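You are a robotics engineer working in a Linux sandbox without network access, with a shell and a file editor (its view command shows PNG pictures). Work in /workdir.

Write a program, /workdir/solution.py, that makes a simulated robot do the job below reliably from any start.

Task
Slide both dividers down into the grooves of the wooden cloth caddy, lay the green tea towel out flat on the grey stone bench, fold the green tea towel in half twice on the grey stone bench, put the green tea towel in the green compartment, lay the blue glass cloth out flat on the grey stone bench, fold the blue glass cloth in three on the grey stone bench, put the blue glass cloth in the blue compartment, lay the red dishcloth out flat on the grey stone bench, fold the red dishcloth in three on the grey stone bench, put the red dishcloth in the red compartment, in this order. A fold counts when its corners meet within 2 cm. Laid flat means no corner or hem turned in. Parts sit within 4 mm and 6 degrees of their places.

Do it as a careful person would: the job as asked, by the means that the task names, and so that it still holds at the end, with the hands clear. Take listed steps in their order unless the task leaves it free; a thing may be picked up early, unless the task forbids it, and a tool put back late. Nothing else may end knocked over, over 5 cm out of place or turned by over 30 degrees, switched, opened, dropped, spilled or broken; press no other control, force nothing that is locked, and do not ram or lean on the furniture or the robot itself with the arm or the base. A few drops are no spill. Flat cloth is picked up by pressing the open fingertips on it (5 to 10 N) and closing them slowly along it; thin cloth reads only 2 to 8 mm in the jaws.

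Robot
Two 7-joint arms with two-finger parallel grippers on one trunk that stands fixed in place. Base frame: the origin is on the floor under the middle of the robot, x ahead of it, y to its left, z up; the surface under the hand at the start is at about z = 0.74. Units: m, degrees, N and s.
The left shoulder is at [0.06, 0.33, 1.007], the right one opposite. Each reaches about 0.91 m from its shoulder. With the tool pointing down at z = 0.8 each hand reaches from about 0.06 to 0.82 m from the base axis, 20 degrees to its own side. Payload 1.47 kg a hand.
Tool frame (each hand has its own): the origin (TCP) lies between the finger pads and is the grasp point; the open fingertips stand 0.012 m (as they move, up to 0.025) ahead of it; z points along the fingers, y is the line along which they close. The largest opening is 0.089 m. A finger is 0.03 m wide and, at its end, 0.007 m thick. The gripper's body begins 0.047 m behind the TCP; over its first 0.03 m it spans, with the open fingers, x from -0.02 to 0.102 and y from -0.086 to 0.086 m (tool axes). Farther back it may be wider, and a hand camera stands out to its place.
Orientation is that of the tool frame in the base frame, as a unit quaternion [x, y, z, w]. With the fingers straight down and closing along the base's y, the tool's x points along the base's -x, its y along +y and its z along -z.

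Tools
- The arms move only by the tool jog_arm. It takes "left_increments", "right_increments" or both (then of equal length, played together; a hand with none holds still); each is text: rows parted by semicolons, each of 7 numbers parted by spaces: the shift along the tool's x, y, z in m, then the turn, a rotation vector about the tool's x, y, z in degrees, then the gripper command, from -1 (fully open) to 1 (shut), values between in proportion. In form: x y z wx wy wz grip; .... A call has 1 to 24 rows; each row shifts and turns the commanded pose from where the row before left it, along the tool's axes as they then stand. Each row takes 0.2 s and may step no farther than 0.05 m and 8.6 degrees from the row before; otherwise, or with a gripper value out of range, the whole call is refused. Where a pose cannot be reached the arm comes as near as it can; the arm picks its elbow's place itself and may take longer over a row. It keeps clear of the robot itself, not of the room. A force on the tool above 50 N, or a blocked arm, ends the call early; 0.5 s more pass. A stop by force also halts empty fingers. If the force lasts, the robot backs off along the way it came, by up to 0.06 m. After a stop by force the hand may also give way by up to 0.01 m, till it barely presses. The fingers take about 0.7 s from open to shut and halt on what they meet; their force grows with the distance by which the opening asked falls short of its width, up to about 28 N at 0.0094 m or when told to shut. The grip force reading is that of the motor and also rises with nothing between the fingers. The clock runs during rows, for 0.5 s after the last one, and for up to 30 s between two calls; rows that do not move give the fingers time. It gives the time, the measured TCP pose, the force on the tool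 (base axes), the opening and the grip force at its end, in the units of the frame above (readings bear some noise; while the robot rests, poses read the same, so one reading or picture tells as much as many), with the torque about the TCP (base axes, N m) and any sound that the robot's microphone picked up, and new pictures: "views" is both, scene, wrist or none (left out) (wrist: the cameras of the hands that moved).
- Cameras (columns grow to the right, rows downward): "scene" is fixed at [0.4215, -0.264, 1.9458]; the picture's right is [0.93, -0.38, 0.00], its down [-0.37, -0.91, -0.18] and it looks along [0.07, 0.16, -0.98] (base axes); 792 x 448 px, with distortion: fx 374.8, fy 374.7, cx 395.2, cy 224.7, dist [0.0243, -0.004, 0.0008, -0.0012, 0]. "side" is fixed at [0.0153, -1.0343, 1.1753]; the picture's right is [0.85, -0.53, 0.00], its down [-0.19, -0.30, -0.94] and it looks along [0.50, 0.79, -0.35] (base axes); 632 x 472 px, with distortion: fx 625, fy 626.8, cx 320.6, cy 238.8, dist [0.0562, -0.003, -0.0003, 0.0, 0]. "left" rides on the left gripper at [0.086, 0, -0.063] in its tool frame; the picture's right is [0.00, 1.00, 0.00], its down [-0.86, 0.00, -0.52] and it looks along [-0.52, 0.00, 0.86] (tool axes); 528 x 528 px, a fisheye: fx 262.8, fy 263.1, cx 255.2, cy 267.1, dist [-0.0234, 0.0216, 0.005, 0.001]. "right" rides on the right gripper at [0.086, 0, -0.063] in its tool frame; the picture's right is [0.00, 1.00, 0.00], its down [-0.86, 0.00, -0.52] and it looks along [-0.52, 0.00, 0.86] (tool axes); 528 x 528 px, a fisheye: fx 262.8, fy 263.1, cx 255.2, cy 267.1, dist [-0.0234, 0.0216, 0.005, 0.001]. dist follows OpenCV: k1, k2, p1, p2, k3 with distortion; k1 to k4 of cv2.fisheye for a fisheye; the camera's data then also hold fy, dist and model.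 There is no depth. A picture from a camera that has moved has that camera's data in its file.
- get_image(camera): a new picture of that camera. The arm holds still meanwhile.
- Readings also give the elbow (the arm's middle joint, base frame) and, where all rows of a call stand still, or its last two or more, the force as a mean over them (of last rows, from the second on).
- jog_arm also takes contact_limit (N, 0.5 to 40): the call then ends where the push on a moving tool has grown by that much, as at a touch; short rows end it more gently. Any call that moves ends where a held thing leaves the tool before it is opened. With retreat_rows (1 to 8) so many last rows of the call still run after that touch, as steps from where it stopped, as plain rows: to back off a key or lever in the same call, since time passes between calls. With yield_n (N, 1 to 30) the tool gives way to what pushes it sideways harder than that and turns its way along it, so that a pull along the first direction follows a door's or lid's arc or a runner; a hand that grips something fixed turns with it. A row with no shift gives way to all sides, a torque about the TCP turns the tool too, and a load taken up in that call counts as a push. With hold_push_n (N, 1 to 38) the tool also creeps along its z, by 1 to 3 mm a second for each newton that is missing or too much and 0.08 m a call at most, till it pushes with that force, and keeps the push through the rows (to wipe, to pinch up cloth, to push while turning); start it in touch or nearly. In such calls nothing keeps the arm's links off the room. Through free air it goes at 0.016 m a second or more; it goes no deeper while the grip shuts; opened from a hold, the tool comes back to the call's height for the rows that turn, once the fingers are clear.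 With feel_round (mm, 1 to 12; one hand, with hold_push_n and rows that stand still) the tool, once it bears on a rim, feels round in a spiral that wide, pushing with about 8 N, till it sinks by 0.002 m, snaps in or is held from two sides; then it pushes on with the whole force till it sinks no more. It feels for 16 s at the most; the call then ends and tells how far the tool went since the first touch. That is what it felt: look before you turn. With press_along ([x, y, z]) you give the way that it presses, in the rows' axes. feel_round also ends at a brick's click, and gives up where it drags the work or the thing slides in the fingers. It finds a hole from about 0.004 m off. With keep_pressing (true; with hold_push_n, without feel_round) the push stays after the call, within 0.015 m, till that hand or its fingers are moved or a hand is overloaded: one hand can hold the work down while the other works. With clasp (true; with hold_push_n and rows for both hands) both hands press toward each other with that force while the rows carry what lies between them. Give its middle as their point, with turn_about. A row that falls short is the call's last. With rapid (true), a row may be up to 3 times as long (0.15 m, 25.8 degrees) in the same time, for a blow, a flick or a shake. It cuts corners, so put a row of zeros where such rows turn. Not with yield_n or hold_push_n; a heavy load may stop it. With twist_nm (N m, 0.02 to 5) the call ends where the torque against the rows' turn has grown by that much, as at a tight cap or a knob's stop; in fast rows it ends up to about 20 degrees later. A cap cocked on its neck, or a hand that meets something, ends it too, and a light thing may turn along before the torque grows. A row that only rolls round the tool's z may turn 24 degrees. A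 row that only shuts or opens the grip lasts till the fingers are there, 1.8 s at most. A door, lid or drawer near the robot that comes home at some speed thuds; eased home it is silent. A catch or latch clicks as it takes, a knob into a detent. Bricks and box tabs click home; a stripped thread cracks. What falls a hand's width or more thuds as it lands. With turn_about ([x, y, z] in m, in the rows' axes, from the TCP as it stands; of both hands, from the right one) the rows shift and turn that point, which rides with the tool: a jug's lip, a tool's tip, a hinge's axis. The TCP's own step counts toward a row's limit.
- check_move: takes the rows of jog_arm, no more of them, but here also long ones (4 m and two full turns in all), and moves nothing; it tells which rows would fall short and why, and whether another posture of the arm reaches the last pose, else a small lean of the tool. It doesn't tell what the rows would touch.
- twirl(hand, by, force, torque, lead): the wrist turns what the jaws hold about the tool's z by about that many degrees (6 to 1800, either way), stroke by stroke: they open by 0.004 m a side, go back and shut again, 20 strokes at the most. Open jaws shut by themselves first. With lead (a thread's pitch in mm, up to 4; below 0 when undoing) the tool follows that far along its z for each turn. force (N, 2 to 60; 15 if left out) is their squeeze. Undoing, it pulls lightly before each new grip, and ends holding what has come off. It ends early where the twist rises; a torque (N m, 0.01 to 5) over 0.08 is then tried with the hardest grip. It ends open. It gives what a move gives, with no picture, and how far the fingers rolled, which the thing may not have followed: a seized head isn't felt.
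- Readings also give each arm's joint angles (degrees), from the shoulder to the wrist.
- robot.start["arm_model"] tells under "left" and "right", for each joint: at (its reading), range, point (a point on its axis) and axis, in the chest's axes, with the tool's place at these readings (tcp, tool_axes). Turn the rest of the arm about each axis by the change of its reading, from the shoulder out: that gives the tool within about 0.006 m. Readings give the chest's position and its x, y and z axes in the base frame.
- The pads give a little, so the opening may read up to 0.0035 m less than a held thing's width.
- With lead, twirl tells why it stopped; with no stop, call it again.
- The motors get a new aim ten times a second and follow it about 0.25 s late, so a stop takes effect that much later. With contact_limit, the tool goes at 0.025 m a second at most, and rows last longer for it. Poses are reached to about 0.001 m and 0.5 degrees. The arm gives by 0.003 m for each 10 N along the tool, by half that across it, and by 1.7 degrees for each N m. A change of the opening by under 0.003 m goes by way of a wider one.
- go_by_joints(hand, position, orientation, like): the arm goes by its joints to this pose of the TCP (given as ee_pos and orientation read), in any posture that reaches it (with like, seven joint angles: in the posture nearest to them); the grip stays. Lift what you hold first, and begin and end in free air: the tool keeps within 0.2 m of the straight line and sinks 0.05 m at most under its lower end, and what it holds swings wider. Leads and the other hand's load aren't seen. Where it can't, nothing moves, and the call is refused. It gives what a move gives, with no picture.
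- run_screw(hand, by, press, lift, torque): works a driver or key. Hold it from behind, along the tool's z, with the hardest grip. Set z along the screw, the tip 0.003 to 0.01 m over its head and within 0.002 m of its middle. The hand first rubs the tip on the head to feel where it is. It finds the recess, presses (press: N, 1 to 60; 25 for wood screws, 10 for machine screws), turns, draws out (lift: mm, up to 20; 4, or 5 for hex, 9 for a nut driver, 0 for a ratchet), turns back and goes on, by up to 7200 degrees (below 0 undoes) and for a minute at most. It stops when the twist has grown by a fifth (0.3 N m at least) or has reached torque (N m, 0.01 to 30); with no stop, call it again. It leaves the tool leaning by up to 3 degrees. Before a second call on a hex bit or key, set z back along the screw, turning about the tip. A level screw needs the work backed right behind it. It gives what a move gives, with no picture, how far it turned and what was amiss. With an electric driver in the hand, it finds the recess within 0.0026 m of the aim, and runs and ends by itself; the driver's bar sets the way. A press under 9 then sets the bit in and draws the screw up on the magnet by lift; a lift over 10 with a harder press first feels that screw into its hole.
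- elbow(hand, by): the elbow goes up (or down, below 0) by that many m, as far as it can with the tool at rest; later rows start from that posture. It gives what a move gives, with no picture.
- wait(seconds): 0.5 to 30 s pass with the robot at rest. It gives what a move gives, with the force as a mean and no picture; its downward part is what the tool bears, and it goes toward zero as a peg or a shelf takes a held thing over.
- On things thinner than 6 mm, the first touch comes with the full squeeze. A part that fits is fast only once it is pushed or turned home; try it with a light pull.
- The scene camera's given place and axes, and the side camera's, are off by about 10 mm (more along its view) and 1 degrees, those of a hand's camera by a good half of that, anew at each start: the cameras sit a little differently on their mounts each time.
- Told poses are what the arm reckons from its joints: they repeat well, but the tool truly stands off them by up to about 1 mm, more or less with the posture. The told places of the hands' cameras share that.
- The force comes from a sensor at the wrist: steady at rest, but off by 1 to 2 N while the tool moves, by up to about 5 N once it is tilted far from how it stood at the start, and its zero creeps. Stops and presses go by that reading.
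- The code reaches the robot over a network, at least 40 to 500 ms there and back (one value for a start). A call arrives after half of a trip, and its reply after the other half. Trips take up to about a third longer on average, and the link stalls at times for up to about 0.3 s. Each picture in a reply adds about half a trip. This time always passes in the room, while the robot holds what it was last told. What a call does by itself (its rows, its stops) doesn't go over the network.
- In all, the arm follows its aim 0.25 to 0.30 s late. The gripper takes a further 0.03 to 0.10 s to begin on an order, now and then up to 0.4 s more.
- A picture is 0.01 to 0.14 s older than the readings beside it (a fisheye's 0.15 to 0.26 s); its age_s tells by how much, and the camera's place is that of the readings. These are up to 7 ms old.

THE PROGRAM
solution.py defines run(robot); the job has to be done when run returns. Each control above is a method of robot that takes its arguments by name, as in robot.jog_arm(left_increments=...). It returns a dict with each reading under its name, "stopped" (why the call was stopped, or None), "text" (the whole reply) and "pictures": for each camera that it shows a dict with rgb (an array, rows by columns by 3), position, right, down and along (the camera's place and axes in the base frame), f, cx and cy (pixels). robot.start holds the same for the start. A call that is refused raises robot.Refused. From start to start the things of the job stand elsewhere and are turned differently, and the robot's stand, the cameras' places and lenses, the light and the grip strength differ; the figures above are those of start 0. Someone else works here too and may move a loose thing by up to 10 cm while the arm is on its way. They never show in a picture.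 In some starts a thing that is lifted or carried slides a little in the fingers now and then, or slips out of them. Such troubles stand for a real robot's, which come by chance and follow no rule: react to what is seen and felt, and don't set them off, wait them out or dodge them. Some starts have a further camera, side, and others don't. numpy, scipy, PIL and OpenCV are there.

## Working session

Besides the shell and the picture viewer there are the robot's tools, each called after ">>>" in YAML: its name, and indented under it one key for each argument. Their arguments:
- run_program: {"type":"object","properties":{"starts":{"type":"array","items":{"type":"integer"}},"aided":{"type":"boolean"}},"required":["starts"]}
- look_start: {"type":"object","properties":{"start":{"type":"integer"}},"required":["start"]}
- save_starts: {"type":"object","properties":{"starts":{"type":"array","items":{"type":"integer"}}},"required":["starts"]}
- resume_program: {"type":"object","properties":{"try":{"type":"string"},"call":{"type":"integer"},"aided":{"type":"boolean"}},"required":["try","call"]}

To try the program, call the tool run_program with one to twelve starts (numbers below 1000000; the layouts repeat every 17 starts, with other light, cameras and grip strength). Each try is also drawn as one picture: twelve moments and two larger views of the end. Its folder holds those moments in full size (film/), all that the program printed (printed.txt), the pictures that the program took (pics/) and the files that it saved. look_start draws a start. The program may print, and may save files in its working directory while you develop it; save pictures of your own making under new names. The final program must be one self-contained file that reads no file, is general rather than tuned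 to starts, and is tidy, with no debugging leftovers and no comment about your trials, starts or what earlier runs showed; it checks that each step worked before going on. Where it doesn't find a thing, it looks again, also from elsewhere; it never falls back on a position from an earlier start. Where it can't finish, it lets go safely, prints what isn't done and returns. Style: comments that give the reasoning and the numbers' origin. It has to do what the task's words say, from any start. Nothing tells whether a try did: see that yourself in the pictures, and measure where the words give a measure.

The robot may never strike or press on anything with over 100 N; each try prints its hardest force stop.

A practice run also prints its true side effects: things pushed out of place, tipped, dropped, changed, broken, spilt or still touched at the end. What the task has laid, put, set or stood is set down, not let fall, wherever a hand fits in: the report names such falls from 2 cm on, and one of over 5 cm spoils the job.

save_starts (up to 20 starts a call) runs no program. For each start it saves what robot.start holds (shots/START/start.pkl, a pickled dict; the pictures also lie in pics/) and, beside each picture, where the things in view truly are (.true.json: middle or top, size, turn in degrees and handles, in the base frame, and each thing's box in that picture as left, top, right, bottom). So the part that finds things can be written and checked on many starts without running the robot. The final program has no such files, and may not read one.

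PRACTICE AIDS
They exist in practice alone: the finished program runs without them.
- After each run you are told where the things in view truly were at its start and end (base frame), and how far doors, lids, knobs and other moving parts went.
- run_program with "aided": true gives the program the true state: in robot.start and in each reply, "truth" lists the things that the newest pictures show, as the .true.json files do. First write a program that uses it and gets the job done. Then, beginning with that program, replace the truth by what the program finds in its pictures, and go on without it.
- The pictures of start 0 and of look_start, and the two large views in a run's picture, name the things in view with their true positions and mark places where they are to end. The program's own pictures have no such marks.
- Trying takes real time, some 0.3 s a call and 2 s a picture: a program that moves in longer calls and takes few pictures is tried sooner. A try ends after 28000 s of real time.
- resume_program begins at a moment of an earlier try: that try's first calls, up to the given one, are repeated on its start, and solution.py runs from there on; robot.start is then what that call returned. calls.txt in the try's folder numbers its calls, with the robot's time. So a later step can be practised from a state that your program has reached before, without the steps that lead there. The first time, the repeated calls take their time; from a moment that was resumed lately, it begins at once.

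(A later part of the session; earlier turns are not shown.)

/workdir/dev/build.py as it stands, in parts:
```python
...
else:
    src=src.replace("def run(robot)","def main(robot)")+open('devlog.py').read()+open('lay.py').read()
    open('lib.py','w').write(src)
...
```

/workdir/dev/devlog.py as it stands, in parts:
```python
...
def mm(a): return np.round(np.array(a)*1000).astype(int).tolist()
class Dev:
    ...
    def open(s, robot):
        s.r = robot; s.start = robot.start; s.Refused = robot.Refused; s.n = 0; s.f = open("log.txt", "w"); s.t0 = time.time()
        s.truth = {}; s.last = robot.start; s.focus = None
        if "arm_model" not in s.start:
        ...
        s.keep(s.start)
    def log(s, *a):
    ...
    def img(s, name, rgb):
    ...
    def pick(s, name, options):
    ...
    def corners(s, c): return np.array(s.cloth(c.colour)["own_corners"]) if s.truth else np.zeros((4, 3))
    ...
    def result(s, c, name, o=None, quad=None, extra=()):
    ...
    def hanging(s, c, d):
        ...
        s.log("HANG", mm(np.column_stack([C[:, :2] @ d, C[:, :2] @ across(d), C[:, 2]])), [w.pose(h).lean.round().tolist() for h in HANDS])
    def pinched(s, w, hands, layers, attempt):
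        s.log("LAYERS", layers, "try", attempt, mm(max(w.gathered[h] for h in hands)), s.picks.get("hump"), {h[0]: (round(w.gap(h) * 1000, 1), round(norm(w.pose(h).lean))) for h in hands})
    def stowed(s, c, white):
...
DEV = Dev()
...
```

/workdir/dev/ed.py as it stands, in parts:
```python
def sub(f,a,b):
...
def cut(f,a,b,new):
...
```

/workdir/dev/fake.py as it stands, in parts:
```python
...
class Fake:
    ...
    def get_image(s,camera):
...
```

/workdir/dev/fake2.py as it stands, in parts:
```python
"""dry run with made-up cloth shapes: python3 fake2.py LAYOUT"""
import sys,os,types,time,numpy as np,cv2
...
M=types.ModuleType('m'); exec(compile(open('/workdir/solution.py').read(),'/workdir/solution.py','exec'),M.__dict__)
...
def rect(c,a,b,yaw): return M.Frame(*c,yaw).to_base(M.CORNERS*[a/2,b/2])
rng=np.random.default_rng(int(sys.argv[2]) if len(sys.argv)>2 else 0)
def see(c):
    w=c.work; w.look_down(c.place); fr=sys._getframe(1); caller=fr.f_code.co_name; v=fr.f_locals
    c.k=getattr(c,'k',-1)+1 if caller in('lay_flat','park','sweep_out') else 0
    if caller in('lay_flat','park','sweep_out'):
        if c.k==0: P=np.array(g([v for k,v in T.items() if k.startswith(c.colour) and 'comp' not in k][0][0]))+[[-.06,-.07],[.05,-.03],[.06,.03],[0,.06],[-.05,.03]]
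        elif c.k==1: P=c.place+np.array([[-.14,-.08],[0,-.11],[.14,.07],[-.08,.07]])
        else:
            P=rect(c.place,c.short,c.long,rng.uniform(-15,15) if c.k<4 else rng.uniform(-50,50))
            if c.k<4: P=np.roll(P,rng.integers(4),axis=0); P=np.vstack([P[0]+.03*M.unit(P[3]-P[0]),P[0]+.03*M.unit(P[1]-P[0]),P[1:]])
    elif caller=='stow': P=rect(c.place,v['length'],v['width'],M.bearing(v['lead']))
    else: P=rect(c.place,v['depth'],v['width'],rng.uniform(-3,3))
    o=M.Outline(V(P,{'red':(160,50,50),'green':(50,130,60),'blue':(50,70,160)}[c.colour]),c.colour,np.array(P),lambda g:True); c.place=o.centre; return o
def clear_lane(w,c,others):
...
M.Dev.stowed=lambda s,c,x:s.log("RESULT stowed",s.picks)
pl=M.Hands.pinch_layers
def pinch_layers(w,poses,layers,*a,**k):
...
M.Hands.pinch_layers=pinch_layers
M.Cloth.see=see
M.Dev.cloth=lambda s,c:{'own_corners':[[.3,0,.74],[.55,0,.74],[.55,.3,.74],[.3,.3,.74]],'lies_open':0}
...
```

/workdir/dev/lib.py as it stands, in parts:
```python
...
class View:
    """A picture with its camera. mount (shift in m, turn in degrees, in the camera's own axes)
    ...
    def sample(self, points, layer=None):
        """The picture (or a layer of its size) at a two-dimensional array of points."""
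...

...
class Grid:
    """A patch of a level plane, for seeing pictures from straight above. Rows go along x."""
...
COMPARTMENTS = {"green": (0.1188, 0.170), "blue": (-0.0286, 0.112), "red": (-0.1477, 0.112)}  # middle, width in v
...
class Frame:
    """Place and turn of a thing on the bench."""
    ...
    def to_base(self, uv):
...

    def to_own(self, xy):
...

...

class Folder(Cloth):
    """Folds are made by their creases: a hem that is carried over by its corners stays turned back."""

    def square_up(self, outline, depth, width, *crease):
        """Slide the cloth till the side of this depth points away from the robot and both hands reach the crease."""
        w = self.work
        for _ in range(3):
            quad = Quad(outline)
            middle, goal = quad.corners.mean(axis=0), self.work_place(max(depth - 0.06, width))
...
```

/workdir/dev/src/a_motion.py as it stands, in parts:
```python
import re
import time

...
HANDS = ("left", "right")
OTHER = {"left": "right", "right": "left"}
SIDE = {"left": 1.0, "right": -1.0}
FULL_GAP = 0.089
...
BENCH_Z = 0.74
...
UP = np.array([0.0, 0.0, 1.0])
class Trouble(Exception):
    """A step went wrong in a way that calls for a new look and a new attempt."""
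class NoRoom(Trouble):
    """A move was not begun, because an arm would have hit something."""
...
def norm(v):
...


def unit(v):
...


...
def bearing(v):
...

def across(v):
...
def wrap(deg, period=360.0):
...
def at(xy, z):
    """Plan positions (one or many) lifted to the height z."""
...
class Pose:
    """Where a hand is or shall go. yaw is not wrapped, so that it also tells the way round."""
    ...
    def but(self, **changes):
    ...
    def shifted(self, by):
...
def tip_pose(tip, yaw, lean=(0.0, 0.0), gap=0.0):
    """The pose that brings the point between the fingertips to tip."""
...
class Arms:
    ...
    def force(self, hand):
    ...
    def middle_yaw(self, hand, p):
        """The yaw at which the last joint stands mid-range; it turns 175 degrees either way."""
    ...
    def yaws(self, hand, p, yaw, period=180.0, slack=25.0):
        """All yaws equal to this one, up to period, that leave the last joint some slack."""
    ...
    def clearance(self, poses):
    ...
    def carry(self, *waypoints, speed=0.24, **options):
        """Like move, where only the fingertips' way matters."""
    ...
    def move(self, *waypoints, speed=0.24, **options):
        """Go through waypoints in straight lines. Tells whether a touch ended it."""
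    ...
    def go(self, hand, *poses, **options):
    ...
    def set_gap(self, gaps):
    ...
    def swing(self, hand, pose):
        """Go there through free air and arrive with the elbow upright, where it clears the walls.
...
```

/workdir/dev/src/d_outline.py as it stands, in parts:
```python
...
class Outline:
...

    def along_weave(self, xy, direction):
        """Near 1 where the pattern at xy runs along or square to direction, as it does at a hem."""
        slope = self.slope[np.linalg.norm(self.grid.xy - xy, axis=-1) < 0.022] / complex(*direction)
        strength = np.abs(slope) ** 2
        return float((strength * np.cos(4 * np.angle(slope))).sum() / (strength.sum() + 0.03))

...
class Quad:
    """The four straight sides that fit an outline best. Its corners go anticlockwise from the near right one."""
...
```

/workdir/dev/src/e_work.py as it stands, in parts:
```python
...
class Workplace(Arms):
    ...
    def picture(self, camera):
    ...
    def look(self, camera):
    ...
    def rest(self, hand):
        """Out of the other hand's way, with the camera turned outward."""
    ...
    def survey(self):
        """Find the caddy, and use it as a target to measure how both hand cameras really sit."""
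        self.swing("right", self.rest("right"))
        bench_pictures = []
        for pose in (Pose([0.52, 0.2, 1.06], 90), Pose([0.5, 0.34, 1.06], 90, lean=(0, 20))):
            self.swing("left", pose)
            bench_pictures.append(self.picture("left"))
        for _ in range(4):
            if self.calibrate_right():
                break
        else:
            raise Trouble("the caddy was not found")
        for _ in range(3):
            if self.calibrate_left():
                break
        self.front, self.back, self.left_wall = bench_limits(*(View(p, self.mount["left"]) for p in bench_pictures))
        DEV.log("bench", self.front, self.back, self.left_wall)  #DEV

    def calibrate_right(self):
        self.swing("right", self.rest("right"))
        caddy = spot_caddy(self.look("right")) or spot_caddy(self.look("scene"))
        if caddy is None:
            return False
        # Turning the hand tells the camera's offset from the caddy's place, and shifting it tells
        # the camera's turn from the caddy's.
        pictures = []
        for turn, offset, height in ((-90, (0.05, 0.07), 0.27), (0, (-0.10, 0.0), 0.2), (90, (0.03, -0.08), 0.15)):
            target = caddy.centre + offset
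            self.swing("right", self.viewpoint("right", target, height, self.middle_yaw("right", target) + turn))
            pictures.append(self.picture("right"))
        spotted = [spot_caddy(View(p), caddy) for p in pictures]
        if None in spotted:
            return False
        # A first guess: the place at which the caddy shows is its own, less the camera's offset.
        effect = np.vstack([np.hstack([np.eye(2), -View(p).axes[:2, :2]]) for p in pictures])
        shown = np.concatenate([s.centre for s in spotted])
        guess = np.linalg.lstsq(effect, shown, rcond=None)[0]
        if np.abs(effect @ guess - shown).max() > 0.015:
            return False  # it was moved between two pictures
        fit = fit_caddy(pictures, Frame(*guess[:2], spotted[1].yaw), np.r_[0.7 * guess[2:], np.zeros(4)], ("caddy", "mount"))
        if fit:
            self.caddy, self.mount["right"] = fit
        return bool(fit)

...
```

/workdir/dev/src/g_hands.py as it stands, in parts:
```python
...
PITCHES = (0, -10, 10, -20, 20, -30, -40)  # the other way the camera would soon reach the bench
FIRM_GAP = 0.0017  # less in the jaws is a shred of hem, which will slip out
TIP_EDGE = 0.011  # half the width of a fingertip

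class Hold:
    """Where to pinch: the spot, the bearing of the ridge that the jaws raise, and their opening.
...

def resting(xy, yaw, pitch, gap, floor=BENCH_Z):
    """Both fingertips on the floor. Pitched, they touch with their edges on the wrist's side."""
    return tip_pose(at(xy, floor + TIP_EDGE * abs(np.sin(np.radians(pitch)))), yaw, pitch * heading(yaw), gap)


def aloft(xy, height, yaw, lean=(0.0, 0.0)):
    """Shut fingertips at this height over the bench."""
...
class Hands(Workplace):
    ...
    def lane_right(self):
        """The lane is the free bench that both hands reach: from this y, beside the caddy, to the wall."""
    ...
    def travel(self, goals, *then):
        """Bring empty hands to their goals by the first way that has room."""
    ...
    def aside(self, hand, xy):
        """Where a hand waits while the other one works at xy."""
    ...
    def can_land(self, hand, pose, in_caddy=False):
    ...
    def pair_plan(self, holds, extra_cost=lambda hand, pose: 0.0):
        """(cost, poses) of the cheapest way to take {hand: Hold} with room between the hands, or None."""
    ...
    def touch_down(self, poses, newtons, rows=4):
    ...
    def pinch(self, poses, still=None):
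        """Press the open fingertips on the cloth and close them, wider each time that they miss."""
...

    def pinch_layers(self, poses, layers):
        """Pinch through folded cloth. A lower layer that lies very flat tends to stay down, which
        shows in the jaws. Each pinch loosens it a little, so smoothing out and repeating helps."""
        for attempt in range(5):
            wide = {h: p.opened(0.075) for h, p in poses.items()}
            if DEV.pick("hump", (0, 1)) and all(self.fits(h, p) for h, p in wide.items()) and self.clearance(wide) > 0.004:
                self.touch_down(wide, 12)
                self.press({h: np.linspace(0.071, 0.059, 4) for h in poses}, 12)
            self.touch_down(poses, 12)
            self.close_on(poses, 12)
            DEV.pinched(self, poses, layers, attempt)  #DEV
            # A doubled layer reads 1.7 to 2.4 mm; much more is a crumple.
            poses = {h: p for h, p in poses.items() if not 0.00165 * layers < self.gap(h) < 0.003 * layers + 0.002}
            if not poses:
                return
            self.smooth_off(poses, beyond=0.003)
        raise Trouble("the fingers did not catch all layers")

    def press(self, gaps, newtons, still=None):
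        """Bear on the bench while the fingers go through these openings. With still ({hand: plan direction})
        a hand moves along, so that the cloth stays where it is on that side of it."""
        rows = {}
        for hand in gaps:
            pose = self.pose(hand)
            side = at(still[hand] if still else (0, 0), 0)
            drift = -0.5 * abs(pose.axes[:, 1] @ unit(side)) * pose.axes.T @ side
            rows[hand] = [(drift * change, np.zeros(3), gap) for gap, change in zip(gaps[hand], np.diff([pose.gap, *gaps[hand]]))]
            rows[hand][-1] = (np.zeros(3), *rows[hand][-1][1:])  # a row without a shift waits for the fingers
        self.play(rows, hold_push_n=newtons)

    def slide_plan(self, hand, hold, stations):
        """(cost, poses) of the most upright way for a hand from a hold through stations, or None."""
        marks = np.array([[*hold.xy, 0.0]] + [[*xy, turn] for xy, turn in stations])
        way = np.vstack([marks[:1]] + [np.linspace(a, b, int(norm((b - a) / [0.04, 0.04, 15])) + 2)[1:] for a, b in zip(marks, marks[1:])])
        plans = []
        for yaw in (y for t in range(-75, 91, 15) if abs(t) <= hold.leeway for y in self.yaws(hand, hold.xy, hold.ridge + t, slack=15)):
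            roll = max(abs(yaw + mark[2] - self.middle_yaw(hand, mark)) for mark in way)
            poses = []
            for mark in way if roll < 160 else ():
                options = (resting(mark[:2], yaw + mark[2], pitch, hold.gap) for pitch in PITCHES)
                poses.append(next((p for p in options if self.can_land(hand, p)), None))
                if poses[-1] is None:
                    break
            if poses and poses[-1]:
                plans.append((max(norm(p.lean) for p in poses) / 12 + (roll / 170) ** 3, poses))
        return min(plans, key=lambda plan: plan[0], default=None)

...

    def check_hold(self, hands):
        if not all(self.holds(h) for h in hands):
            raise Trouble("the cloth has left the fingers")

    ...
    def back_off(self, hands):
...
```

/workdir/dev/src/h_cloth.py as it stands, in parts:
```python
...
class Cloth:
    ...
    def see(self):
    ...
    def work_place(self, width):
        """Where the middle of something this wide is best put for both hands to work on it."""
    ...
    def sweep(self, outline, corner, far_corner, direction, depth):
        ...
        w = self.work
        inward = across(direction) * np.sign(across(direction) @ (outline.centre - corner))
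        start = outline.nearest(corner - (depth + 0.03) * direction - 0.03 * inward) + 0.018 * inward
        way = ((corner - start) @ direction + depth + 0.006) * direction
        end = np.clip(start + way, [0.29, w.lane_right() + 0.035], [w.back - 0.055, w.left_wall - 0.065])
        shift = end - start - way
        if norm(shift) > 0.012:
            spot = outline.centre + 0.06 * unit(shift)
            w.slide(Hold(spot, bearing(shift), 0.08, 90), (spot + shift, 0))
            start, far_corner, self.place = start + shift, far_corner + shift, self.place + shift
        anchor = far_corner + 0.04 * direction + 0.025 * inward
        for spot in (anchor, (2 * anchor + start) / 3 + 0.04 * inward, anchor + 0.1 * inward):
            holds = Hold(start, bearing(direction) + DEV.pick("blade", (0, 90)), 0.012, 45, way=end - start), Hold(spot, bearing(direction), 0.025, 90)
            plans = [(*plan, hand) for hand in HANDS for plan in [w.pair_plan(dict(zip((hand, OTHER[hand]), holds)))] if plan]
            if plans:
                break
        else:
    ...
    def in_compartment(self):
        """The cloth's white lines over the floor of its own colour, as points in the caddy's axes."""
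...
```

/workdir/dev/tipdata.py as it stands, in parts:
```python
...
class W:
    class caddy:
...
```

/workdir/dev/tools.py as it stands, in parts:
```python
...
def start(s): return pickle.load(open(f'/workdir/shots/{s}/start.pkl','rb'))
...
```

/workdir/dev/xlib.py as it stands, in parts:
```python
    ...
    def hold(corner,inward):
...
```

View /tmp/m.png

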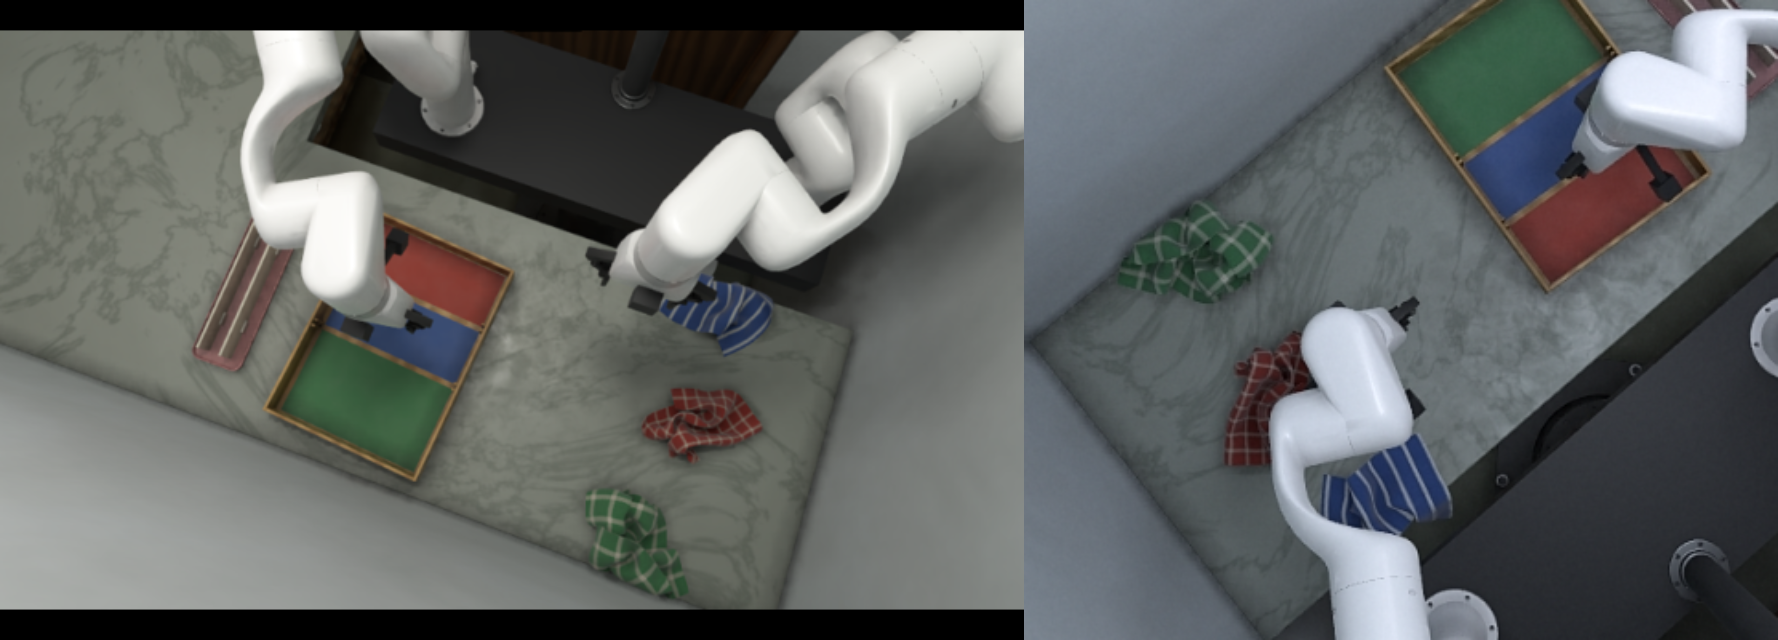

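```bash
cd /workdir/dev; cat pat.py | head -30; cat b60.py; cat fake.py | head -70; python3 - <<'E'
import tools,numpy as np,lib as M,cv2
out=[]
for L in (8,3,0,1,12,16):
    S=tools.start(L); v=M.View(S['pictures']['scene']); g=M.Grid((-0.2,-0.5),(0.4,0.5),0.74,0.002)
    im=np.clip(v.sample(g.points)*2.2,0,255).astype(np.uint8).copy()
    for x in (0,0.1,0.2,0.3): cv2.line(im,(0,int((x+.2)*500)),(500,int((x+.2)*500)),(255,255,0),1)
    for y in (-.33,0,.33): cv2.circle(im,(int((y+.5)*500),int(.26*500)),3,(255,0,0),-1)
    out.append(im)
cv2.imwrite('/tmp/m.png',np.vstack([np.hstack(out[:3]),np.hstack(out[3:])])[...,::-1])
E
```

```text
from lib import *
import glob
def load(f):
    d=pickle.load(open(f,'rb')); d['pic']['rgb']=cv2.imdecode(d['pic']['rgb'],1)[...,::-1].copy(); cam=f.split('_')[-1][:-4]
    return View(balanced(d['pic']),d['mount'][cam]),d['truth']
def true(T,col): return [t for k,v in T.items() for t in v if k.startswith(col) and 'own_corners' in t][0]
if __name__=='__main__':
    ims=[]
    for f,col in (('026_start62/p0197','red'),('026_start71/p0171','red'),('026_start69/p0145','blue'),('026_start63/p0150','green'),('013_start60/p0114','green')):
        v,T=load(f'../runs/{f}_left.pkl'); C=np.array(true(T,col)['own_corners']); L=[norm(C[i]-C[(i+1)%4]) for i in range(4)]; print(col,mm(L))
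        a,b=(np.arange(-10,n+10,0.5)/n for n in (round(500*(L[0]+L[2])),round(500*(L[1]+L[3])))); a,b=a[:,None,None],b[None,:,None]
        P=C[0]*(1-a)*(1-b)+C[1]*a*(1-b)+C[2]*a*b+C[3]*(1-a)*b; P[...,2]=.742
        ims.append(np.clip(v.sample(P)*1.2,0,255).astype(np.uint8)[...,::-1].copy())
    H=max(i.shape[0] for i in ims); ims=[np.pad(i,((0,H-i.shape[0]),(0,0),(0,0))) for i in ims]; A,B=np.hstack(ims[:3]),np.hstack(ims[3:]); W=max(A.shape[1],B.shape[1])
    cv2.imwrite('/tmp/m.png',np.vstack([np.pad(x,((0,0),(0,W-x.shape[1]),(0,0))) for x in (A,B)]))
def begin(robot):
    w=quick(robot,[0.5727, -0.2528, 99.4842],[0.28200000000000014, 0.8370000000000006, 0.5840000000000006],{'left': [0.0038535702027566398, 0.002338619992042879, 0.0031609375794692906, 0.32852369361116646, 0.38445174777596475, 0.9831537057767925], 'right': [0.004334593400258948, 0.005938896082261604, 0.007947567861942815, 0.07380444228972355, -0.5885314230520418, 0.3265411443000973], 'scene': [0.0, 0.0, 0.0, 0.0, 0.0, 0.0]}); DEV.focus="green"; c=Cloth(w,DEV.focus); c.place=np.array([w.front+0.25,w.lane_middle(0.3)]); return w,c
"""kinematic stand-in to catch python errors: python3 fake.py RUN START  (replays pictures of a real try in order, then repeats the last one per camera)"""
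import sys,glob,pickle,os,cv2,numpy as np,runpy,json
from scipy.spatial.transform import Rotation as Ro
class Refused(Exception): pass
class Fake:
    Refused=Refused; least=0.003
    def __init__(s,run,st):
        d=f'/workdir/runs/{int(run):03d}_start{st}'
        s.start=pickle.load(open(f'/workdir/shots/{int(st)%17}/start.pkl','rb')); s.r={k:v for k,v in s.start.items() if k not in('pictures',)}; s.r['text']=''; s.r['stopped']=None
        s.q={c:[f for f in sorted(glob.glob(d+f'/p*_{c}.pkl')) if 'p0000' not in f or c=='scene'] for c in('left','right','scene')}
        s.first={c:v[0] for c,v in s.q.items()}; s.n=0
    def get_image(s,camera):
        f=s.q[camera].pop(0) if s.q[camera] else s.first[camera]
        d=pickle.load(open(f,'rb')); d['pic']['rgb']=cv2.imdecode(d['pic']['rgb'],1)[...,::-1].copy()
        return {'pictures':{camera:d['pic']},'truth':[t for v in d['truth'].values() for t in v],'text':'','stopped':None}
    def put(s,h,p,R,q7=None):
        sh=np.array([.06,.33 if h=='left' else -.33]); sg=s.start['arm_model'][h]['axis'][0][2]
        z=R[:,2]; ax=np.cross([0,0,-1],z); n=np.linalg.norm(ax); R0=Ro.from_rotvec(ax/max(n,1e-9)*np.arctan2(n,-z[2])).as_matrix().T@R
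        v=sg*(np.degrees(np.arctan2(*(p[:2]-sh)[::-1]))+180-np.degrees(np.arctan2(-R0[1,0],-R0[0,0])))
        J=list(s.r[h+'_joint angles']); ref=J[6] if q7 is None else q7; J[6]=ref+(v-ref+180)%360-180
        if abs(J[6])>175: print('joint7',h,J[6])
        s.r.update({h+'_ee_pos':p.round(4).tolist(),h+'_orientation':Ro.from_matrix(R).as_quat().tolist(),h+'_joint angles':J})
    def go_by_joints(s,hand,position,orientation,like): s.put(hand,np.array(position),Ro.from_quat(orientation).as_matrix(),like[6]); return dict(s.r)
    def elbow(s,hand,by): return dict(s.r)
    def wait(s,seconds): return dict(s.r)
    def jog_arm(s,**kw):
        s.n+=1; assert s.n<600
        for h in('left','right'):
            if h+'_increments' in kw:
                p=np.array(s.r[h+'_ee_pos']); R=Ro.from_quat(s.r[h+'_orientation']).as_matrix(); rows=kw[h+'_increments'].split(';'); assert len(rows)<=24
                for row in rows:
                    v=np.array(row.split(),float); k=3 if kw.get('rapid') else 1; assert np.linalg.norm(v[:3])<=.05*k and np.linalg.norm(v[3:6])<=8.6*k,v
                    p=p+R@v[:3]; R=R@Ro.from_rotvec(v[3:6],degrees=True).as_matrix(); s.put(h,p,R)
                s.r[h+'_finger_gap']=max(s.least,(1-v[6])*.0445)
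        return dict(s.r)
if __name__=='__main__':
    os.makedirs('/tmp/fk',exist_ok=True); os.chdir('/tmp/fk'); os.system('rm -f /tmp/fk/*')
    import time; time.sleep=lambda t:0
    runpy.run_path('/workdir/solution.py')['run'](Fake(*sys.argv[1:3]))
```

View /tmp/m.png

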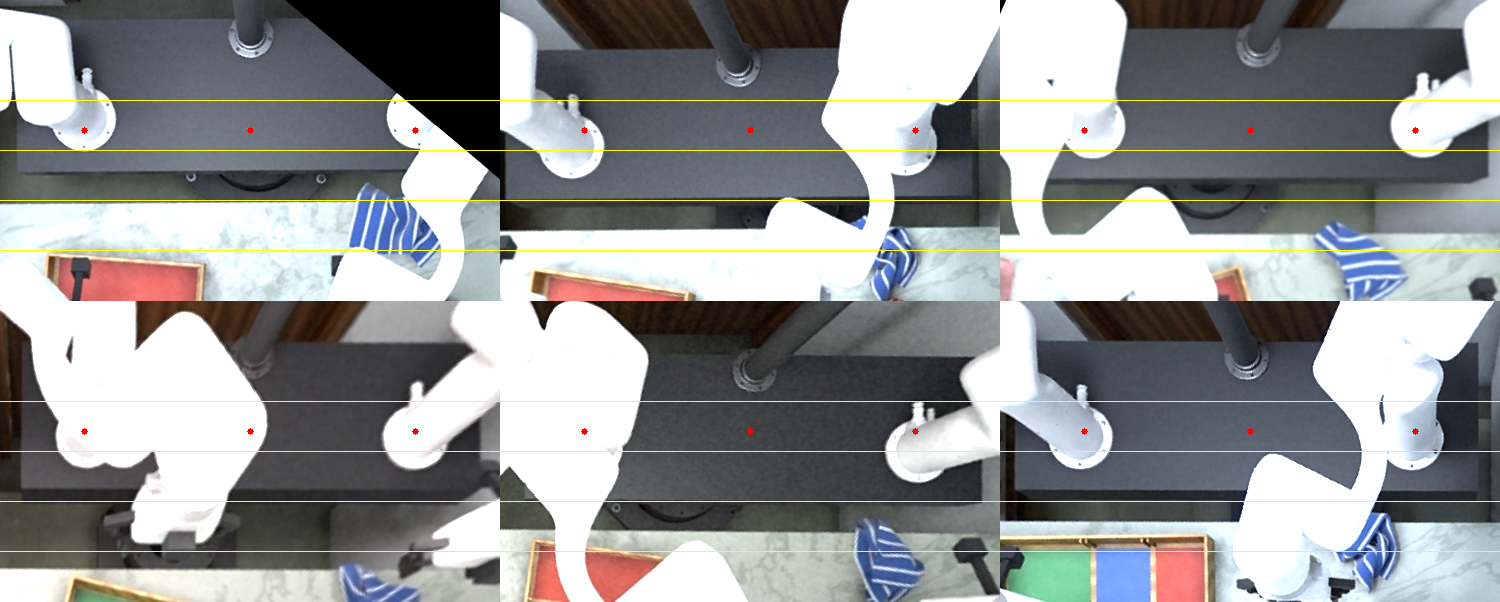

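```bash
cd /workdir/dev; cat mk.py; grep -n "def quick" -A12 xlib.py; cat lay.py | head -20; for s in 74 75 76 77 80 82 83 84; do grep "^bench" ../runs/027_start$s/log.txt | awk '{printf "%.3f ",$2}'; done; for s in 61 62 63 64 65 66 67 68 69 70 71 72; do grep "^bench" ../runs/026_start$s/log.txt | awk '{printf "%.3f ",$2}'; done
```

```text
# mk.py RUN_DIR colour : prints a begin() that skips the survey
import sys,pickle,glob,re,numpy as np
d='/workdir/runs/'+sys.argv[1]; L=open(d+'/log.txt').read()
bench=[float(v) for v in re.search(r"bench (.*)",L)[1].split()]
caddy=[float(v) for v in re.findall(r"fit caddy \[(.*?)\]",L)[-1].split()[:3]]
m=pickle.load(open(sorted(glob.glob(d+'/p*.pkl'))[-1],'rb'))['mount']
print(f'''def begin(robot):
    w=quick(robot,{caddy},{bench},{ {k:v.tolist() for k,v in m.items()} }); DEV.focus="{sys.argv[2]}"; c=Cloth(w,DEV.focus); c.place=np.array([w.front+0.25,w.lane_middle(0.3)]); return w,c''')
121:def quick(robot,caddy,bench,mounts):
122-    w=DEV.work=Hands(robot); w.caddy=Frame(*caddy); w.front,w.back,w.left_wall=bench; w.mount.update({k:np.array(v) for k,v in mounts.items()}); return w
123-def trial(c,xy,ridge,gap,newtons,rows,still,hold=True,hand="right"):
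124-    w=c.work; p=w.pinch_poses(hand,Hold(xy,ridge,gap,0))[0][1]
125-    w.travel({hand:p.shifted(UP*0.06)},{hand:p.shifted(UP*0.025)},{hand:p.shifted(UP*0.01)}); w.press({hand:[gap]*6},newtons); z0=w.pose(hand).tip[2]; F0=w.force(hand)[2]
126-    w.press({hand:[*np.linspace(gap,0.0035,rows),0.0035,0]},newtons if hold else None,still); g=w.gap(hand); f=w.read[hand+"_finger_force"]; F1=w.force(hand)[2]; z1=w.pose(hand).tip[2]
127-    if f<15: w.press({hand:[g+0.002,0]},3)
128-    DEV.log("PINCH",dict(ridge=round(ridge),gap=gap,N=newtons,rows=rows,drift=norm(still),hold=hold),"gap",g,w.gap(hand),"F",F0,F1,"z",round(z0*1000-740,1),round(z1*1000-740,1))
129-    DEV.img("pinch",w.picture(hand)["rgb"][200:430,110:410]*1.25); w.gathered[hand]=gap-0.016; w.smooth_off([hand],still)
130-def crease_plan(c,a,b,gap=0.045,inset=0.018,target=(90,)):
131-    w=c.work; plans=[]
132-    for R,L in ((a,b),(b,a)):
133-        al=unit(L-R); beta=90+wrap(bearing(al)-90)
LAY=[[0.546, -0.203, -163.0], [0.595, -0.265, 76.0], [0.461, -0.295, 90.0], [0.539, -0.272, -99.0], [0.514, -0.204, -96.0], [0.522, -0.198, 106.0], [0.544, -0.365, -95.0], [0.525, -0.223, 73.0], [0.544, -0.26, -95.0], [0.573, -0.252, 100.0], [0.528, -0.267, -91.0], [0.618, -0.291, -90.0], [0.474, -0.321, -97.0], [0.588, -0.175, -94.0], [0.495, -0.319, -84.0], [0.64, -0.311, -82.0], [0.418, -0.272, -179.0]]
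def layout(w): return int(np.argmin([w.caddy.apart(Frame(*l)) for l in LAY]))
0.279 0.231 0.234 0.282 0.234 0.234 0.336 0.240 0.240 0.333 0.234 0.324 0.231 0.333 0.231 0.282 0.333 0.231 0.231 0.231 
```

```bash
cd /workdir/dev; cp -r src src_old2; cat ed.py; python3 - <<'E'
from ed import sub,cut
sub('e_work.py','''        DEV.log("bench", self.front''','''        self.measure_front()
        DEV.log("bench", self.front''')
sub('e_work.py','''    def calibrate_right(self):''','''    def measure_front(self):
        """A finger has to pass close by the bench's edge, so that is looked at from straight above."""
        self.swing("right", Pose([self.front, -0.03, BENCH_Z + 0.14], 270, gap=FULL_GAP))
        grid = Grid((self.front - 0.03, -0.03), (self.front + 0.025, 0.09), BENCH_Z, 0.001)
        brightness = np.median(self.look("right").sample(grid.points).min(axis=-1), axis=1)
        self.front = float(grid.xy[ndimage.gaussian_filter1d(brightness, 1.5, order=1).argmax(), 0, 0])
        self.swing("right", self.rest("right"))

    def calibrate_right(self):''')
cut('g_hands.py','    def slide_plan(self','    def check_hold','''    def slide_plans(self, hand, hold, way):
        """(cost, poses) of the ways in which a hand can go along with a hold. way: the cloth's frames."""
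        spots = [frame.to_base(way[0].to_own(hold.xy)) for frame in way]
        plans = []
        for yaw in (y for t in range(-75, 91, 15) if abs(t) <= hold.leeway for y in self.yaws(hand, hold.xy, hold.ridge + t, slack=15)):
            roll = max(abs(yaw + frame.yaw - self.middle_yaw(hand, xy)) for frame, xy in zip(way, spots))
            poses = []
            for frame, xy in zip(way, spots) if roll < 160 else ():
                options = (resting(xy, yaw + frame.yaw, pitch, hold.gap) for pitch in PITCHES)
                poses.append(next((p for p in options if self.can_land(hand, p)), None))
                if poses[-1] is None:
                    break
            if poses and poses[-1]:
                plans.append((max(norm(p.lean) for p in poses) / 12 + (roll / 170) ** 3 + abs(wrap(yaw - hold.ridge, 180)) / 200, poses))
        return plans

    def slide(self, choices, middle, goal, turn=0.0, stay=False):
        """Push a cloth about on the bench, so that it turns while its middle goes to goal. choices: the
        {hand: Hold} to pick from. Cloth grips cloth better than stone, so all of it follows, folds and all."""
        count = int(max(norm(goal - middle) / 0.04, abs(turn) / 12)) + 2
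        way = [Frame(*(middle + part * (goal - middle)), part * turn) for part in np.linspace(0, 1, count)]
        plans = [(sum(cost for cost, _ in picked), [dict(zip(holds, poses)) for poses in zip(*(poses for _, poses in picked))])
                 for holds in choices for picked in itertools.product(*(self.slide_plans(h, holds[h], way) for h in holds))]
        track = next((track for _, track in sorted(plans, key=lambda plan: plan[0])
                      if len(track[0]) == 1 or all(self.clearance(poses) > 0.008 for poses in track[::-1])), None)
        if track is None:
            raise NoRoom("the hands cannot slide it there")
        for idle in set(HANDS) - set(track[0]):
            self.travel({idle: self.aside(idle, max((poses[OTHER[idle]].p for poses in track), key=lambda p: SIDE[idle] * p[1]))})
        self.touch_down(track[0], 5)
        sunk = {h: self.pose(h).p - pose.p for h, pose in track[0].items()}
        self.move(*({h: p.shifted(sunk[h]) for h, p in poses.items()} for poses in track[1:]), speed=0.12, hold_push_n=5)
        if not stay:
            self.back_off(sunk)

    def scoop(self, y):
        """With the right hand, grip all the layers of an end that juts out over the bench's front edge.

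        One finger passes down in front of it and lifts it, while the other one stays above the bench.
        The tilt and the depth are as large as the knuckle allows, over the robot's own base plate.
        """
        tilt, gap = 30, 0.074
        upper, down = (np.array([np.cos(a), 0, np.sin(a)]) for a in np.radians([tilt, tilt - 90]))

        def with_finger_at(point, opening):
            return tip_pose(point + upper * opening / 2, 270, (tilt, 0), opening)

        before_end = np.array([self.front - OVERHANG - 0.006, y, BENCH_Z + 0.002])
        on_edge = np.array([self.front - 0.002, y, BENCH_Z + 0.005])
        self.travel({"right": with_finger_at(before_end - 0.07 * down, gap)})
        self.swing("right", with_finger_at(before_end - 0.07 * down, gap))
        DEV.snap("right", "scoop0")  #DEV
        self.go("right", *(with_finger_at(before_end + depth * down, gap) for depth in (0, 0.02, 0.028)), speed=0.12)
        DEV.snap("right", "scoop1")  #DEV
        self.go("right", with_finger_at(on_edge - [0.003, 0, 0.012], gap), with_finger_at(on_edge, gap), speed=0.04)
        DEV.snap("right", "scoop2")  #DEV
        self.go("right", *(with_finger_at(on_edge, opening) for opening in np.linspace(gap, 0.006, 11)[1:]))
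        self.set_gap({"right": 0.0})
        DEV.snap("right", "scoop3"); DEV.log("SCOOP", round(self.gap("right") * 1000, 1), self.read["right_finger_force"], self.force("right"))  #DEV

''')
sub('g_hands.py','''TIP_EDGE = 0.011 ''','''OVERHANG = 0.03  # so much of a packet juts out level over an edge
TIP_EDGE = 0.011 ''')
sub('g_hands.py','''def resting(xy''','''def either_hand(hold):
    return [{hand: hold} for hand in HANDS]


def resting(xy''')
sub('a_motion.py','import re\n','import itertools\nimport re\n')
sub('h_cloth.py','''w.slide(Hold(spot, bearing(shift), 0.08, 90), (spot + shift, 0))''','''w.slide(either_hand(Hold(spot, bearing(shift), 0.08, 90)), spot, spot + shift)''')
cut('g_hands.py','    def pinch_layers','    def press(self','')
E
cat > src/i_fold.py <<'E'
# ---------------------------------------------------------------- folding and stowing

class Folder(Cloth):
    """Single layers are folded by their creases, since a hem that is carried over in a pinch stays turned back.
    A pinch from above misses lower layers, so folded cloth is taken by one end, over the bench's edge."""

    def push(self, frame, length, width, goal, turn):
        """Slide the cloth, whose length runs along the frame. A long one needs both hands to turn as a whole."""
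        choices = either_hand(Hold(frame.centre, frame.yaw + 90, 0.08, 90 if width > 0.1 else 30))
        if length > 0.3 and abs(turn) > 15:
            choices = [{h: Hold(frame.to_base([way * SIDE[h] * 0.3 * length, 0]), frame.yaw, 0.06, 90) for h in HANDS} for way in (1, -1)]
        self.work.slide(choices, frame.centre, goal, turn)
        self.place = goal
        return self.see()

    def square_up(self, outline, *crease):
        """Slide the cloth till its long side runs across the lane and both hands reach the crease."""
        w = self.work
        for _ in range(3):
            quad, frame = Quad(outline), outline.box()[0]
            turn = wrap(90 - frame.yaw, 90 if self.long == self.short else 180)
            if abs(turn) < 18 and quad.corners[:, 0].min() > w.front + 0.01 and quad.corners[:, 1].min() > w.lane_right() + 0.01:
                poses = self.crease_poses(quad, *crease)
                if poses:
                    DEV.result(self, "before", quad=quad)  #DEV
                    return poses
            outline = self.push(frame, self.long, self.short, self.work_place(self.long), turn)
        raise Trouble("the hands have no room on the crease")

    def crease_poses(self, quad, part, gap):
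        """How both hands pinch the line that lies this part of the way from the near side to the far."""
        near_right, far_right, far_left, near_left = quad.corners
        ends = {"right": near_right + part * (far_right - near_right), "left": near_left + part * (far_left - near_left)}
        along = unit(ends["left"] - ends["right"])
        for inset in (0.018, 0.03):
            plan = self.work.pair_plan({h: Hold(ends[h] - SIDE[h] * inset * along, bearing(along), gap, 0) for h in HANDS})
            if plan:
                DEV.log("CREASE", inset, {h[0]: (round(p.yaw), round(norm(p.lean))) for h, p in plan[1].items()})  #DEV
                return plan[1], across(along)
        return None

    def lay_off(self, hands, forward):
        """Let go so that what stands between the fingers topples forward."""
        w = self.work
        w.move({h: w.pose(h).but(gap=0.02).shifted(UP * 0.006) for h in hands})
        w.set_gap({h: 0.02 for h in hands})
        w.carry(*({h: w.pose(h).shifted(at(0.03 * forward, up)) for h in hands} for up in (0.012, 0.08)), speed=0.12)

    def halve(self, outline):
        """Lift the cloth by its long middle line, and trail it down with the halves hanging together."""
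        w = self.work
        poses, forward = self.square_up(outline, 0.5, 0.04)
        w.pinch(poses)
        now = {h: w.pose(h) for h in HANDS}
        hang = (self.short - max(w.gathered[h] for h in HANDS)) / 2 + 0.005
        end = (now["left"].tip[0] + now["right"].tip[0]) / 2 - 0.46
        start = end - hang - DEV.pick("drag", (0.05, 0.08))

        def both(ahead, height):
            return {h: aloft(p.tip[:2] + ahead * forward, height, p.yaw, p.lean) for h, p in now.items()}

        w.carry(both(0.3 * start, hang + 0.02), both(start, hang + 0.03), speed=0.12)
        w.check_hold(HANDS)
        DEV.hanging(self, forward)  #DEV
        w.carry(*(both(start + (end - start) * ahead, 0.008 + (hang + 0.004) * up) for ahead, up in LANDING), speed=0.1)
        self.place = (now["left"].tip[:2] + now["right"].tip[:2]) / 2 + (end - hang / 2) * forward
        self.lay_off(HANDS, forward)
        return self.check_fold(self.long, self.short / 2)

    def take_end(self, outline, length, width):
        """Push a folded cloth over the bench's edge and grip that end. Gives the middle of its far end."""
        w = self.work
        y = max(w.lane_right() + width / 2 + 0.025, 0.02)
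        for _ in range(3):
            frame, size = outline.box()
            if abs(frame.yaw) < 15 and abs(frame.centre[1] - y) < 0.05:
                break
            outline = self.push(frame, length, width, np.array([max(w.front + length / 2 + 0.02, 0.44), y + 0.02]), -frame.yaw)
        keep = DEV.picks; DEV.result(self, "slid", outline); DEV.picks = keep  #DEV
        goal = np.array([w.front - OVERHANG + size[0] / 2, y])
        # The left hand stays on it, or the right one would only push it back.
        w.slide([{"left": Hold(frame.to_base([0.15 - size[0] / 2, 0]), frame.yaw, min(0.08, width - 0.03), 15)}], frame.centre, goal, -frame.yaw, stay=True)
        w.scoop(y)
        w.back_off(["left"])
        w.travel({"left": w.aside("left", [0, -0.1])})
        w.check_hold(["right"])
        return goal + [size[0] / 2, 0]

    def halve_again(self, outline):
        """Carry one end of the strip over onto the other. Up and down at 45 degrees, the part that is
        in the air always hangs plumb, and does not pull at the part that lies."""
        w = self.work
        far = self.take_end(outline, self.long, self.short / 2)
        start = w.pose("right").tip[:2]
        end = far - [OVERHANG - 0.005, 0]
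        top = 0.5 * norm(end - start)
        for part, height, lean in ((0.2, 0.4, 5), (0.42, 0.85, 0), (0.58, 0.85, 0), (0.8, 0.45, -15), (0.95, 0.15, -30), (1, 0.0, -30)):
            w.carry({"right": aloft(start + part * (end - start), 0.012 + height * top, 270, (lean, 0))}, speed=0.1)
            DEV.track(self)  #DEV
        DEV.snap("right", "flip")  #DEV
        self.lay_off(["right"], unit(end - start))
        self.place = (start + 3 * far) / 4
        return self.check_fold(self.long / 2, self.short / 2)

    def fold_in_three(self, outline):
        """Lift the line one third in from the far hem and carry it over the near hem: a zigzag of three layers."""
        w = self.work
        gap = DEV.pick("zgap", (0.034, 0.045))
        poses, forward = self.square_up(outline, 2 / 3, gap)
        w.pinch(poses, {h: forward for h in HANDS})
        now = {h: w.pose(h) for h in HANDS}
        way = 2 / 3 * self.long - 0.75 * gap + DEV.pick("more", (0, 0.01))
        top = DEV.pick("top", (0.045, 0.057, 0.07))
        w.carry(*({h: aloft(p.tip[:2] + way * (1 - np.cos(np.pi * k)) / 2 * forward, 0.003 + 0.009 * k + top * np.sin(np.pi * k), p.yaw, p.lean)
                   for h, p in now.items()} for k in np.linspace(0.1, 1, 10)), speed=0.1)
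        self.place = self.place + self.long / 3 * forward
        self.lay_off(HANDS, forward)
        return self.check_fold(self.long, self.short / 3)

    def check_fold(self, length, width):
        """Layers that do not meet make the packet larger than one of them."""
        outline = self.see()
        excess = outline.box()[1] - [length, width]
        DEV.result(self, f"fold{length*1000:.0f}x{width*1000:.0f}", outline, extra=("excess", mm(excess), "fill", round(outline.area / length / width, 2)))  #DEV
        if np.abs(excess).max() > 0.03:
            raise Trouble("the fold came out crooked")
        return outline

    def fold(self, outline):
        return self.halve_again(self.halve(outline)) if self.colour == "green" else self.fold_in_three(outline)

    def stow(self, outline):
        """Let the packet hang by one end, and trail it down along its compartment."""
        w = self.work
        length, width = (self.long / 2, self.short / 2) if self.colour == "green" else (self.long, self.short / 3)
        self.in_compartment()
        self.take_end(outline, length, width)
        hang = length - OVERHANG + 0.005
        tip = w.pose("right").tip[:2]
        w.carry(*({"right": aloft(tip + [ahead * hang, 0], up * (hang + 0.08), 270, (lean, 0))}
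                  for ahead, up, lean in ((0.08, 0.2, 20), (0.3, 0.5, 10), (0.7, 0.75, 0), (0.8, 1, 0))), speed=0.12)
        w.check_hold(["right"])
        DEV.track(self)  #DEV
        goal = w.caddy.to_base([0, COMPARTMENTS[self.colour][0]])
        inward = w.caddy.u * -np.sign(w.caddy.u @ [0.5, 1])
        yaw = 225 + wrap(bearing(inward) + 90 - 225, 180)

        def along(ahead, height, lean=0.0):
            return {"right": aloft(goal + ahead * inward, height, yaw, -lean * inward)}

        start, end = -0.128, hang - length / 2 + 0.005
        w.carry(along(start, hang + 0.08), speed=0.15)
        DEV.track(self)  #DEV
        w.carry(*(along(start + (end - start) * ahead, 0.016 + hang * up, 20 * ahead) for ahead, up in LANDING), speed=0.1)
        w.check_hold(["right"])
        DEV.snap("right", "laid")  #DEV
        pose = w.pose("right")
        w.go("right", pose.but(gap=0.016))
        w.set_gap({"right": 0.016})
        w.carry(*({"right": pose.but(gap=0.016).shifted(at(0.012 * inward, up))} for up in (0.012, 0.09)), speed=0.1)
        DEV.stowed(self, self.in_compartment())  #DEV
E
python3 - <<'E'
from ed import sub,cut
sub('i_fold.py','class Folder(Cloth):','''# (part of the way, part of the height) for laying down what hangs. It starts level, to drag the foot out.
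LANDING = [(np.sin(a) ** 1.3, np.cos(a) ** 1.3) for a in np.radians(np.linspace(0, 90, 9))]


class Folder(Cloth):''')
sub('d_outline.py','''    def along_weave(self''','''    def box(self):
        """The frame, along its length and pointing away from the robot, and the size of the least box around it."""
        middle, size, yaw = cv2.minAreaRect((self.rim * 1000).astype(np.float32))
        return Frame(*np.array(middle) / 1000, wrap(yaw + 90 * (size[1] > size[0]), 180)), np.sort(size)[::-1] / 1000

    def along_weave(self''')
s=open('devlog.py').read()
s=s.replace('''    def pinched(s''','''    snaps = True
    def snap(s, hand, name):
        if s.snaps: s.img(name, s.work.picture(hand)["rgb"] * 1.25)
    def track(s, c):
        if not s.truth or not s.snaps: return
        s.get_image(camera="scene"); p = c.work.pose("right"); s.log("TRACK", mm(p.tip - [0, 0, .74]), p.lean.round(), round(p.yaw), mm(s.corners(c) - [0, 0, .74]))
    def pinched(s''')
open('devlog.py','w').write(s)
s=open('fake2.py').read()
s=s[:s.index("    elif caller=='stow'")]+'''    elif caller=='push': P=rect(c.place,v['length'],v['width'],v['frame'].yaw+v['turn'])
    else: P=rect(c.place,v['length'],v['width'],rng.uniform(-3,3)+90*(v['length']>.2))
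'''+s[s.index("    o=M.Outline"):]
s=s[:s.index("pl=M.Hands")]+"M.Dev.snaps=False\n"+s[s.index("M.Cloth.see=see"):]
open('fake2.py','w').write(s)
E
python3 build.py p1.py; ./dry.sh 0 1 2 3 4 5 6 7 8 9 10 11 12 13 14 15 16
```

```text
def sub(f,a,b):
    s=open('src/'+f).read(); assert a in s,(f,a); open('src/'+f,'w').write(s.replace(a,b))
def cut(f,a,b,new):
    s=open('src/'+f).read(); i=s.index(a); j=s.index(b,i) if b else len(s); open('src/'+f,'w').write(s[:i]+new+s[j:])
== 0 stowed 0
      3 TROUBLE there is no room for that move
      3 NO ROOM 4 6 -0.015 {'r': (array([0.3046, 0.1071, 0.7782]), 270, array([30.,  0.]))}
== 1 stowed 0
      2 TROUBLE there is no room for that move
      2 TROUBLE the hands cannot slide it there
      2 NO ROOM 3 6 -0.013 {'r': (array([0.3546, 0.0258, 0.7782]), 270, array([30.,  0.]))}
      1 SWEEP none [0.8096 0.077 ] [ 0.8256 -0.0134]
== 2 stowed 0
      4 TROUBLE there is no room for that move
      4 NO ROOM 4 6 -0.015 {'r': (array([0.2546, 0.02  , 0.7782]), 270, array([30.,  0.]))}
== 3 stowed 0
      3 TROUBLE there is no room for that move
      3 NO ROOM 3 6 -0.013 {'r': (array([0.2546, 0.02  , 0.7782]), 270, array([30.,  0.]))}
      1 NO ROOM 29 34 -0.024 {'l': (array([ 0.4633, -0.0024,  0.7721]), 150, array([ 9., -5.])), 'r': (array([ 0.614 , -0.0293,  0.7709]), 330, array([0., 0.]
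      1 NO ROOM 28 33 -0.01 {'l': (array([ 0.4633, -0.0024,  0.7721]), 150, array([ 9., -5.])), 'r': (array([ 0.614 , -0.0293,  0.7709]), 330, array([0., 0.])
== 4 stowed 0
      3 TROUBLE there is no room for that move
      3 NO ROOM 4 6 -0.015 {'r': (array([0.2546, 0.034 , 0.7782]), 270, array([30.,  0.]))}
== 5 stowed 0
      5 TROUBLE there is no room for that move
      5 NO ROOM 3 6 -0.013 {'r': (array([0.2546, 0.0985, 0.7782]), 270, array([30.,  0.]))}
      1 SWEEP none [0.7096 0.1497] [0.7256 0.0593]
== 6 stowed 0
      3 TROUBLE there is no room for that move
      3 NO ROOM 4 6 -0.015 {'r': (array([0.3046, 0.02  , 0.7782]), 270, array([30.,  0.]))}
== 7 stowed 0
      5 TROUBLE there is no room for that move
      5 NO ROOM 3 6 -0.013 {'r': (array([0.2546, 0.0763, 0.7782]), 270, array([30.,  0.]))}
== 8 stowed 0
      4 TROUBLE there is no room for that move
      4 NO ROOM 4 6 -0.015 {'r': (array([0.2546, 0.02  , 0.7782]), 270, array([30.,  0.]))}
== 9 stowed 0
      2 TROUBLE there is no room for that move
      2 NO ROOM 3 6 -0.013 {'r': (array([0.3046, 0.0267, 0.7782]), 270, array([30.,  0.]))}
      1 TROUBLE the hands cannot slide it there
== 10 stowed 0
      4 TROUBLE there is no room for that move
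      4 NO ROOM 4 6 -0.015 {'r': (array([0.2546, 0.02  , 0.7782]), 270, array([30.,  0.]))}
== 11 stowed 0
      3 TROUBLE the hands cannot slide it there
== 12 stowed 0
      3 TROUBLE there is no room for that move
      3 NO ROOM 4 6 -0.015 {'r': (array([0.2546, 0.02  , 0.7782]), 270, array([30.,  0.]))}
== 13 stowed 0
      2 TROUBLE there is no room for that move
      2 NO ROOM 3 6 -0.013 {'r': (array([0.3546, 0.0838, 0.7782]), 270, array([30.,  0.]))}
      1 TROUBLE the hands cannot slide it there
      1 SWEEP none [0.8096 0.135 ] [0.8256 0.0446]
== 14 stowed 0
      3 TROUBLE there is no room for that move
      3 NO ROOM 4 6 -0.015 {'r': (array([0.2546, 0.02  , 0.7782]), 270, array([30.,  0.]))}
== 15 stowed 0
      3 TROUBLE the hands cannot slide it there
== 16 stowed 0
      3 TROUBLE there is no room for that move
      3 NO ROOM 4 6 -0.015 {'r': (array([0.2546, 0.02  , 0.7782]), 270, array([30.,  0.]))}
```

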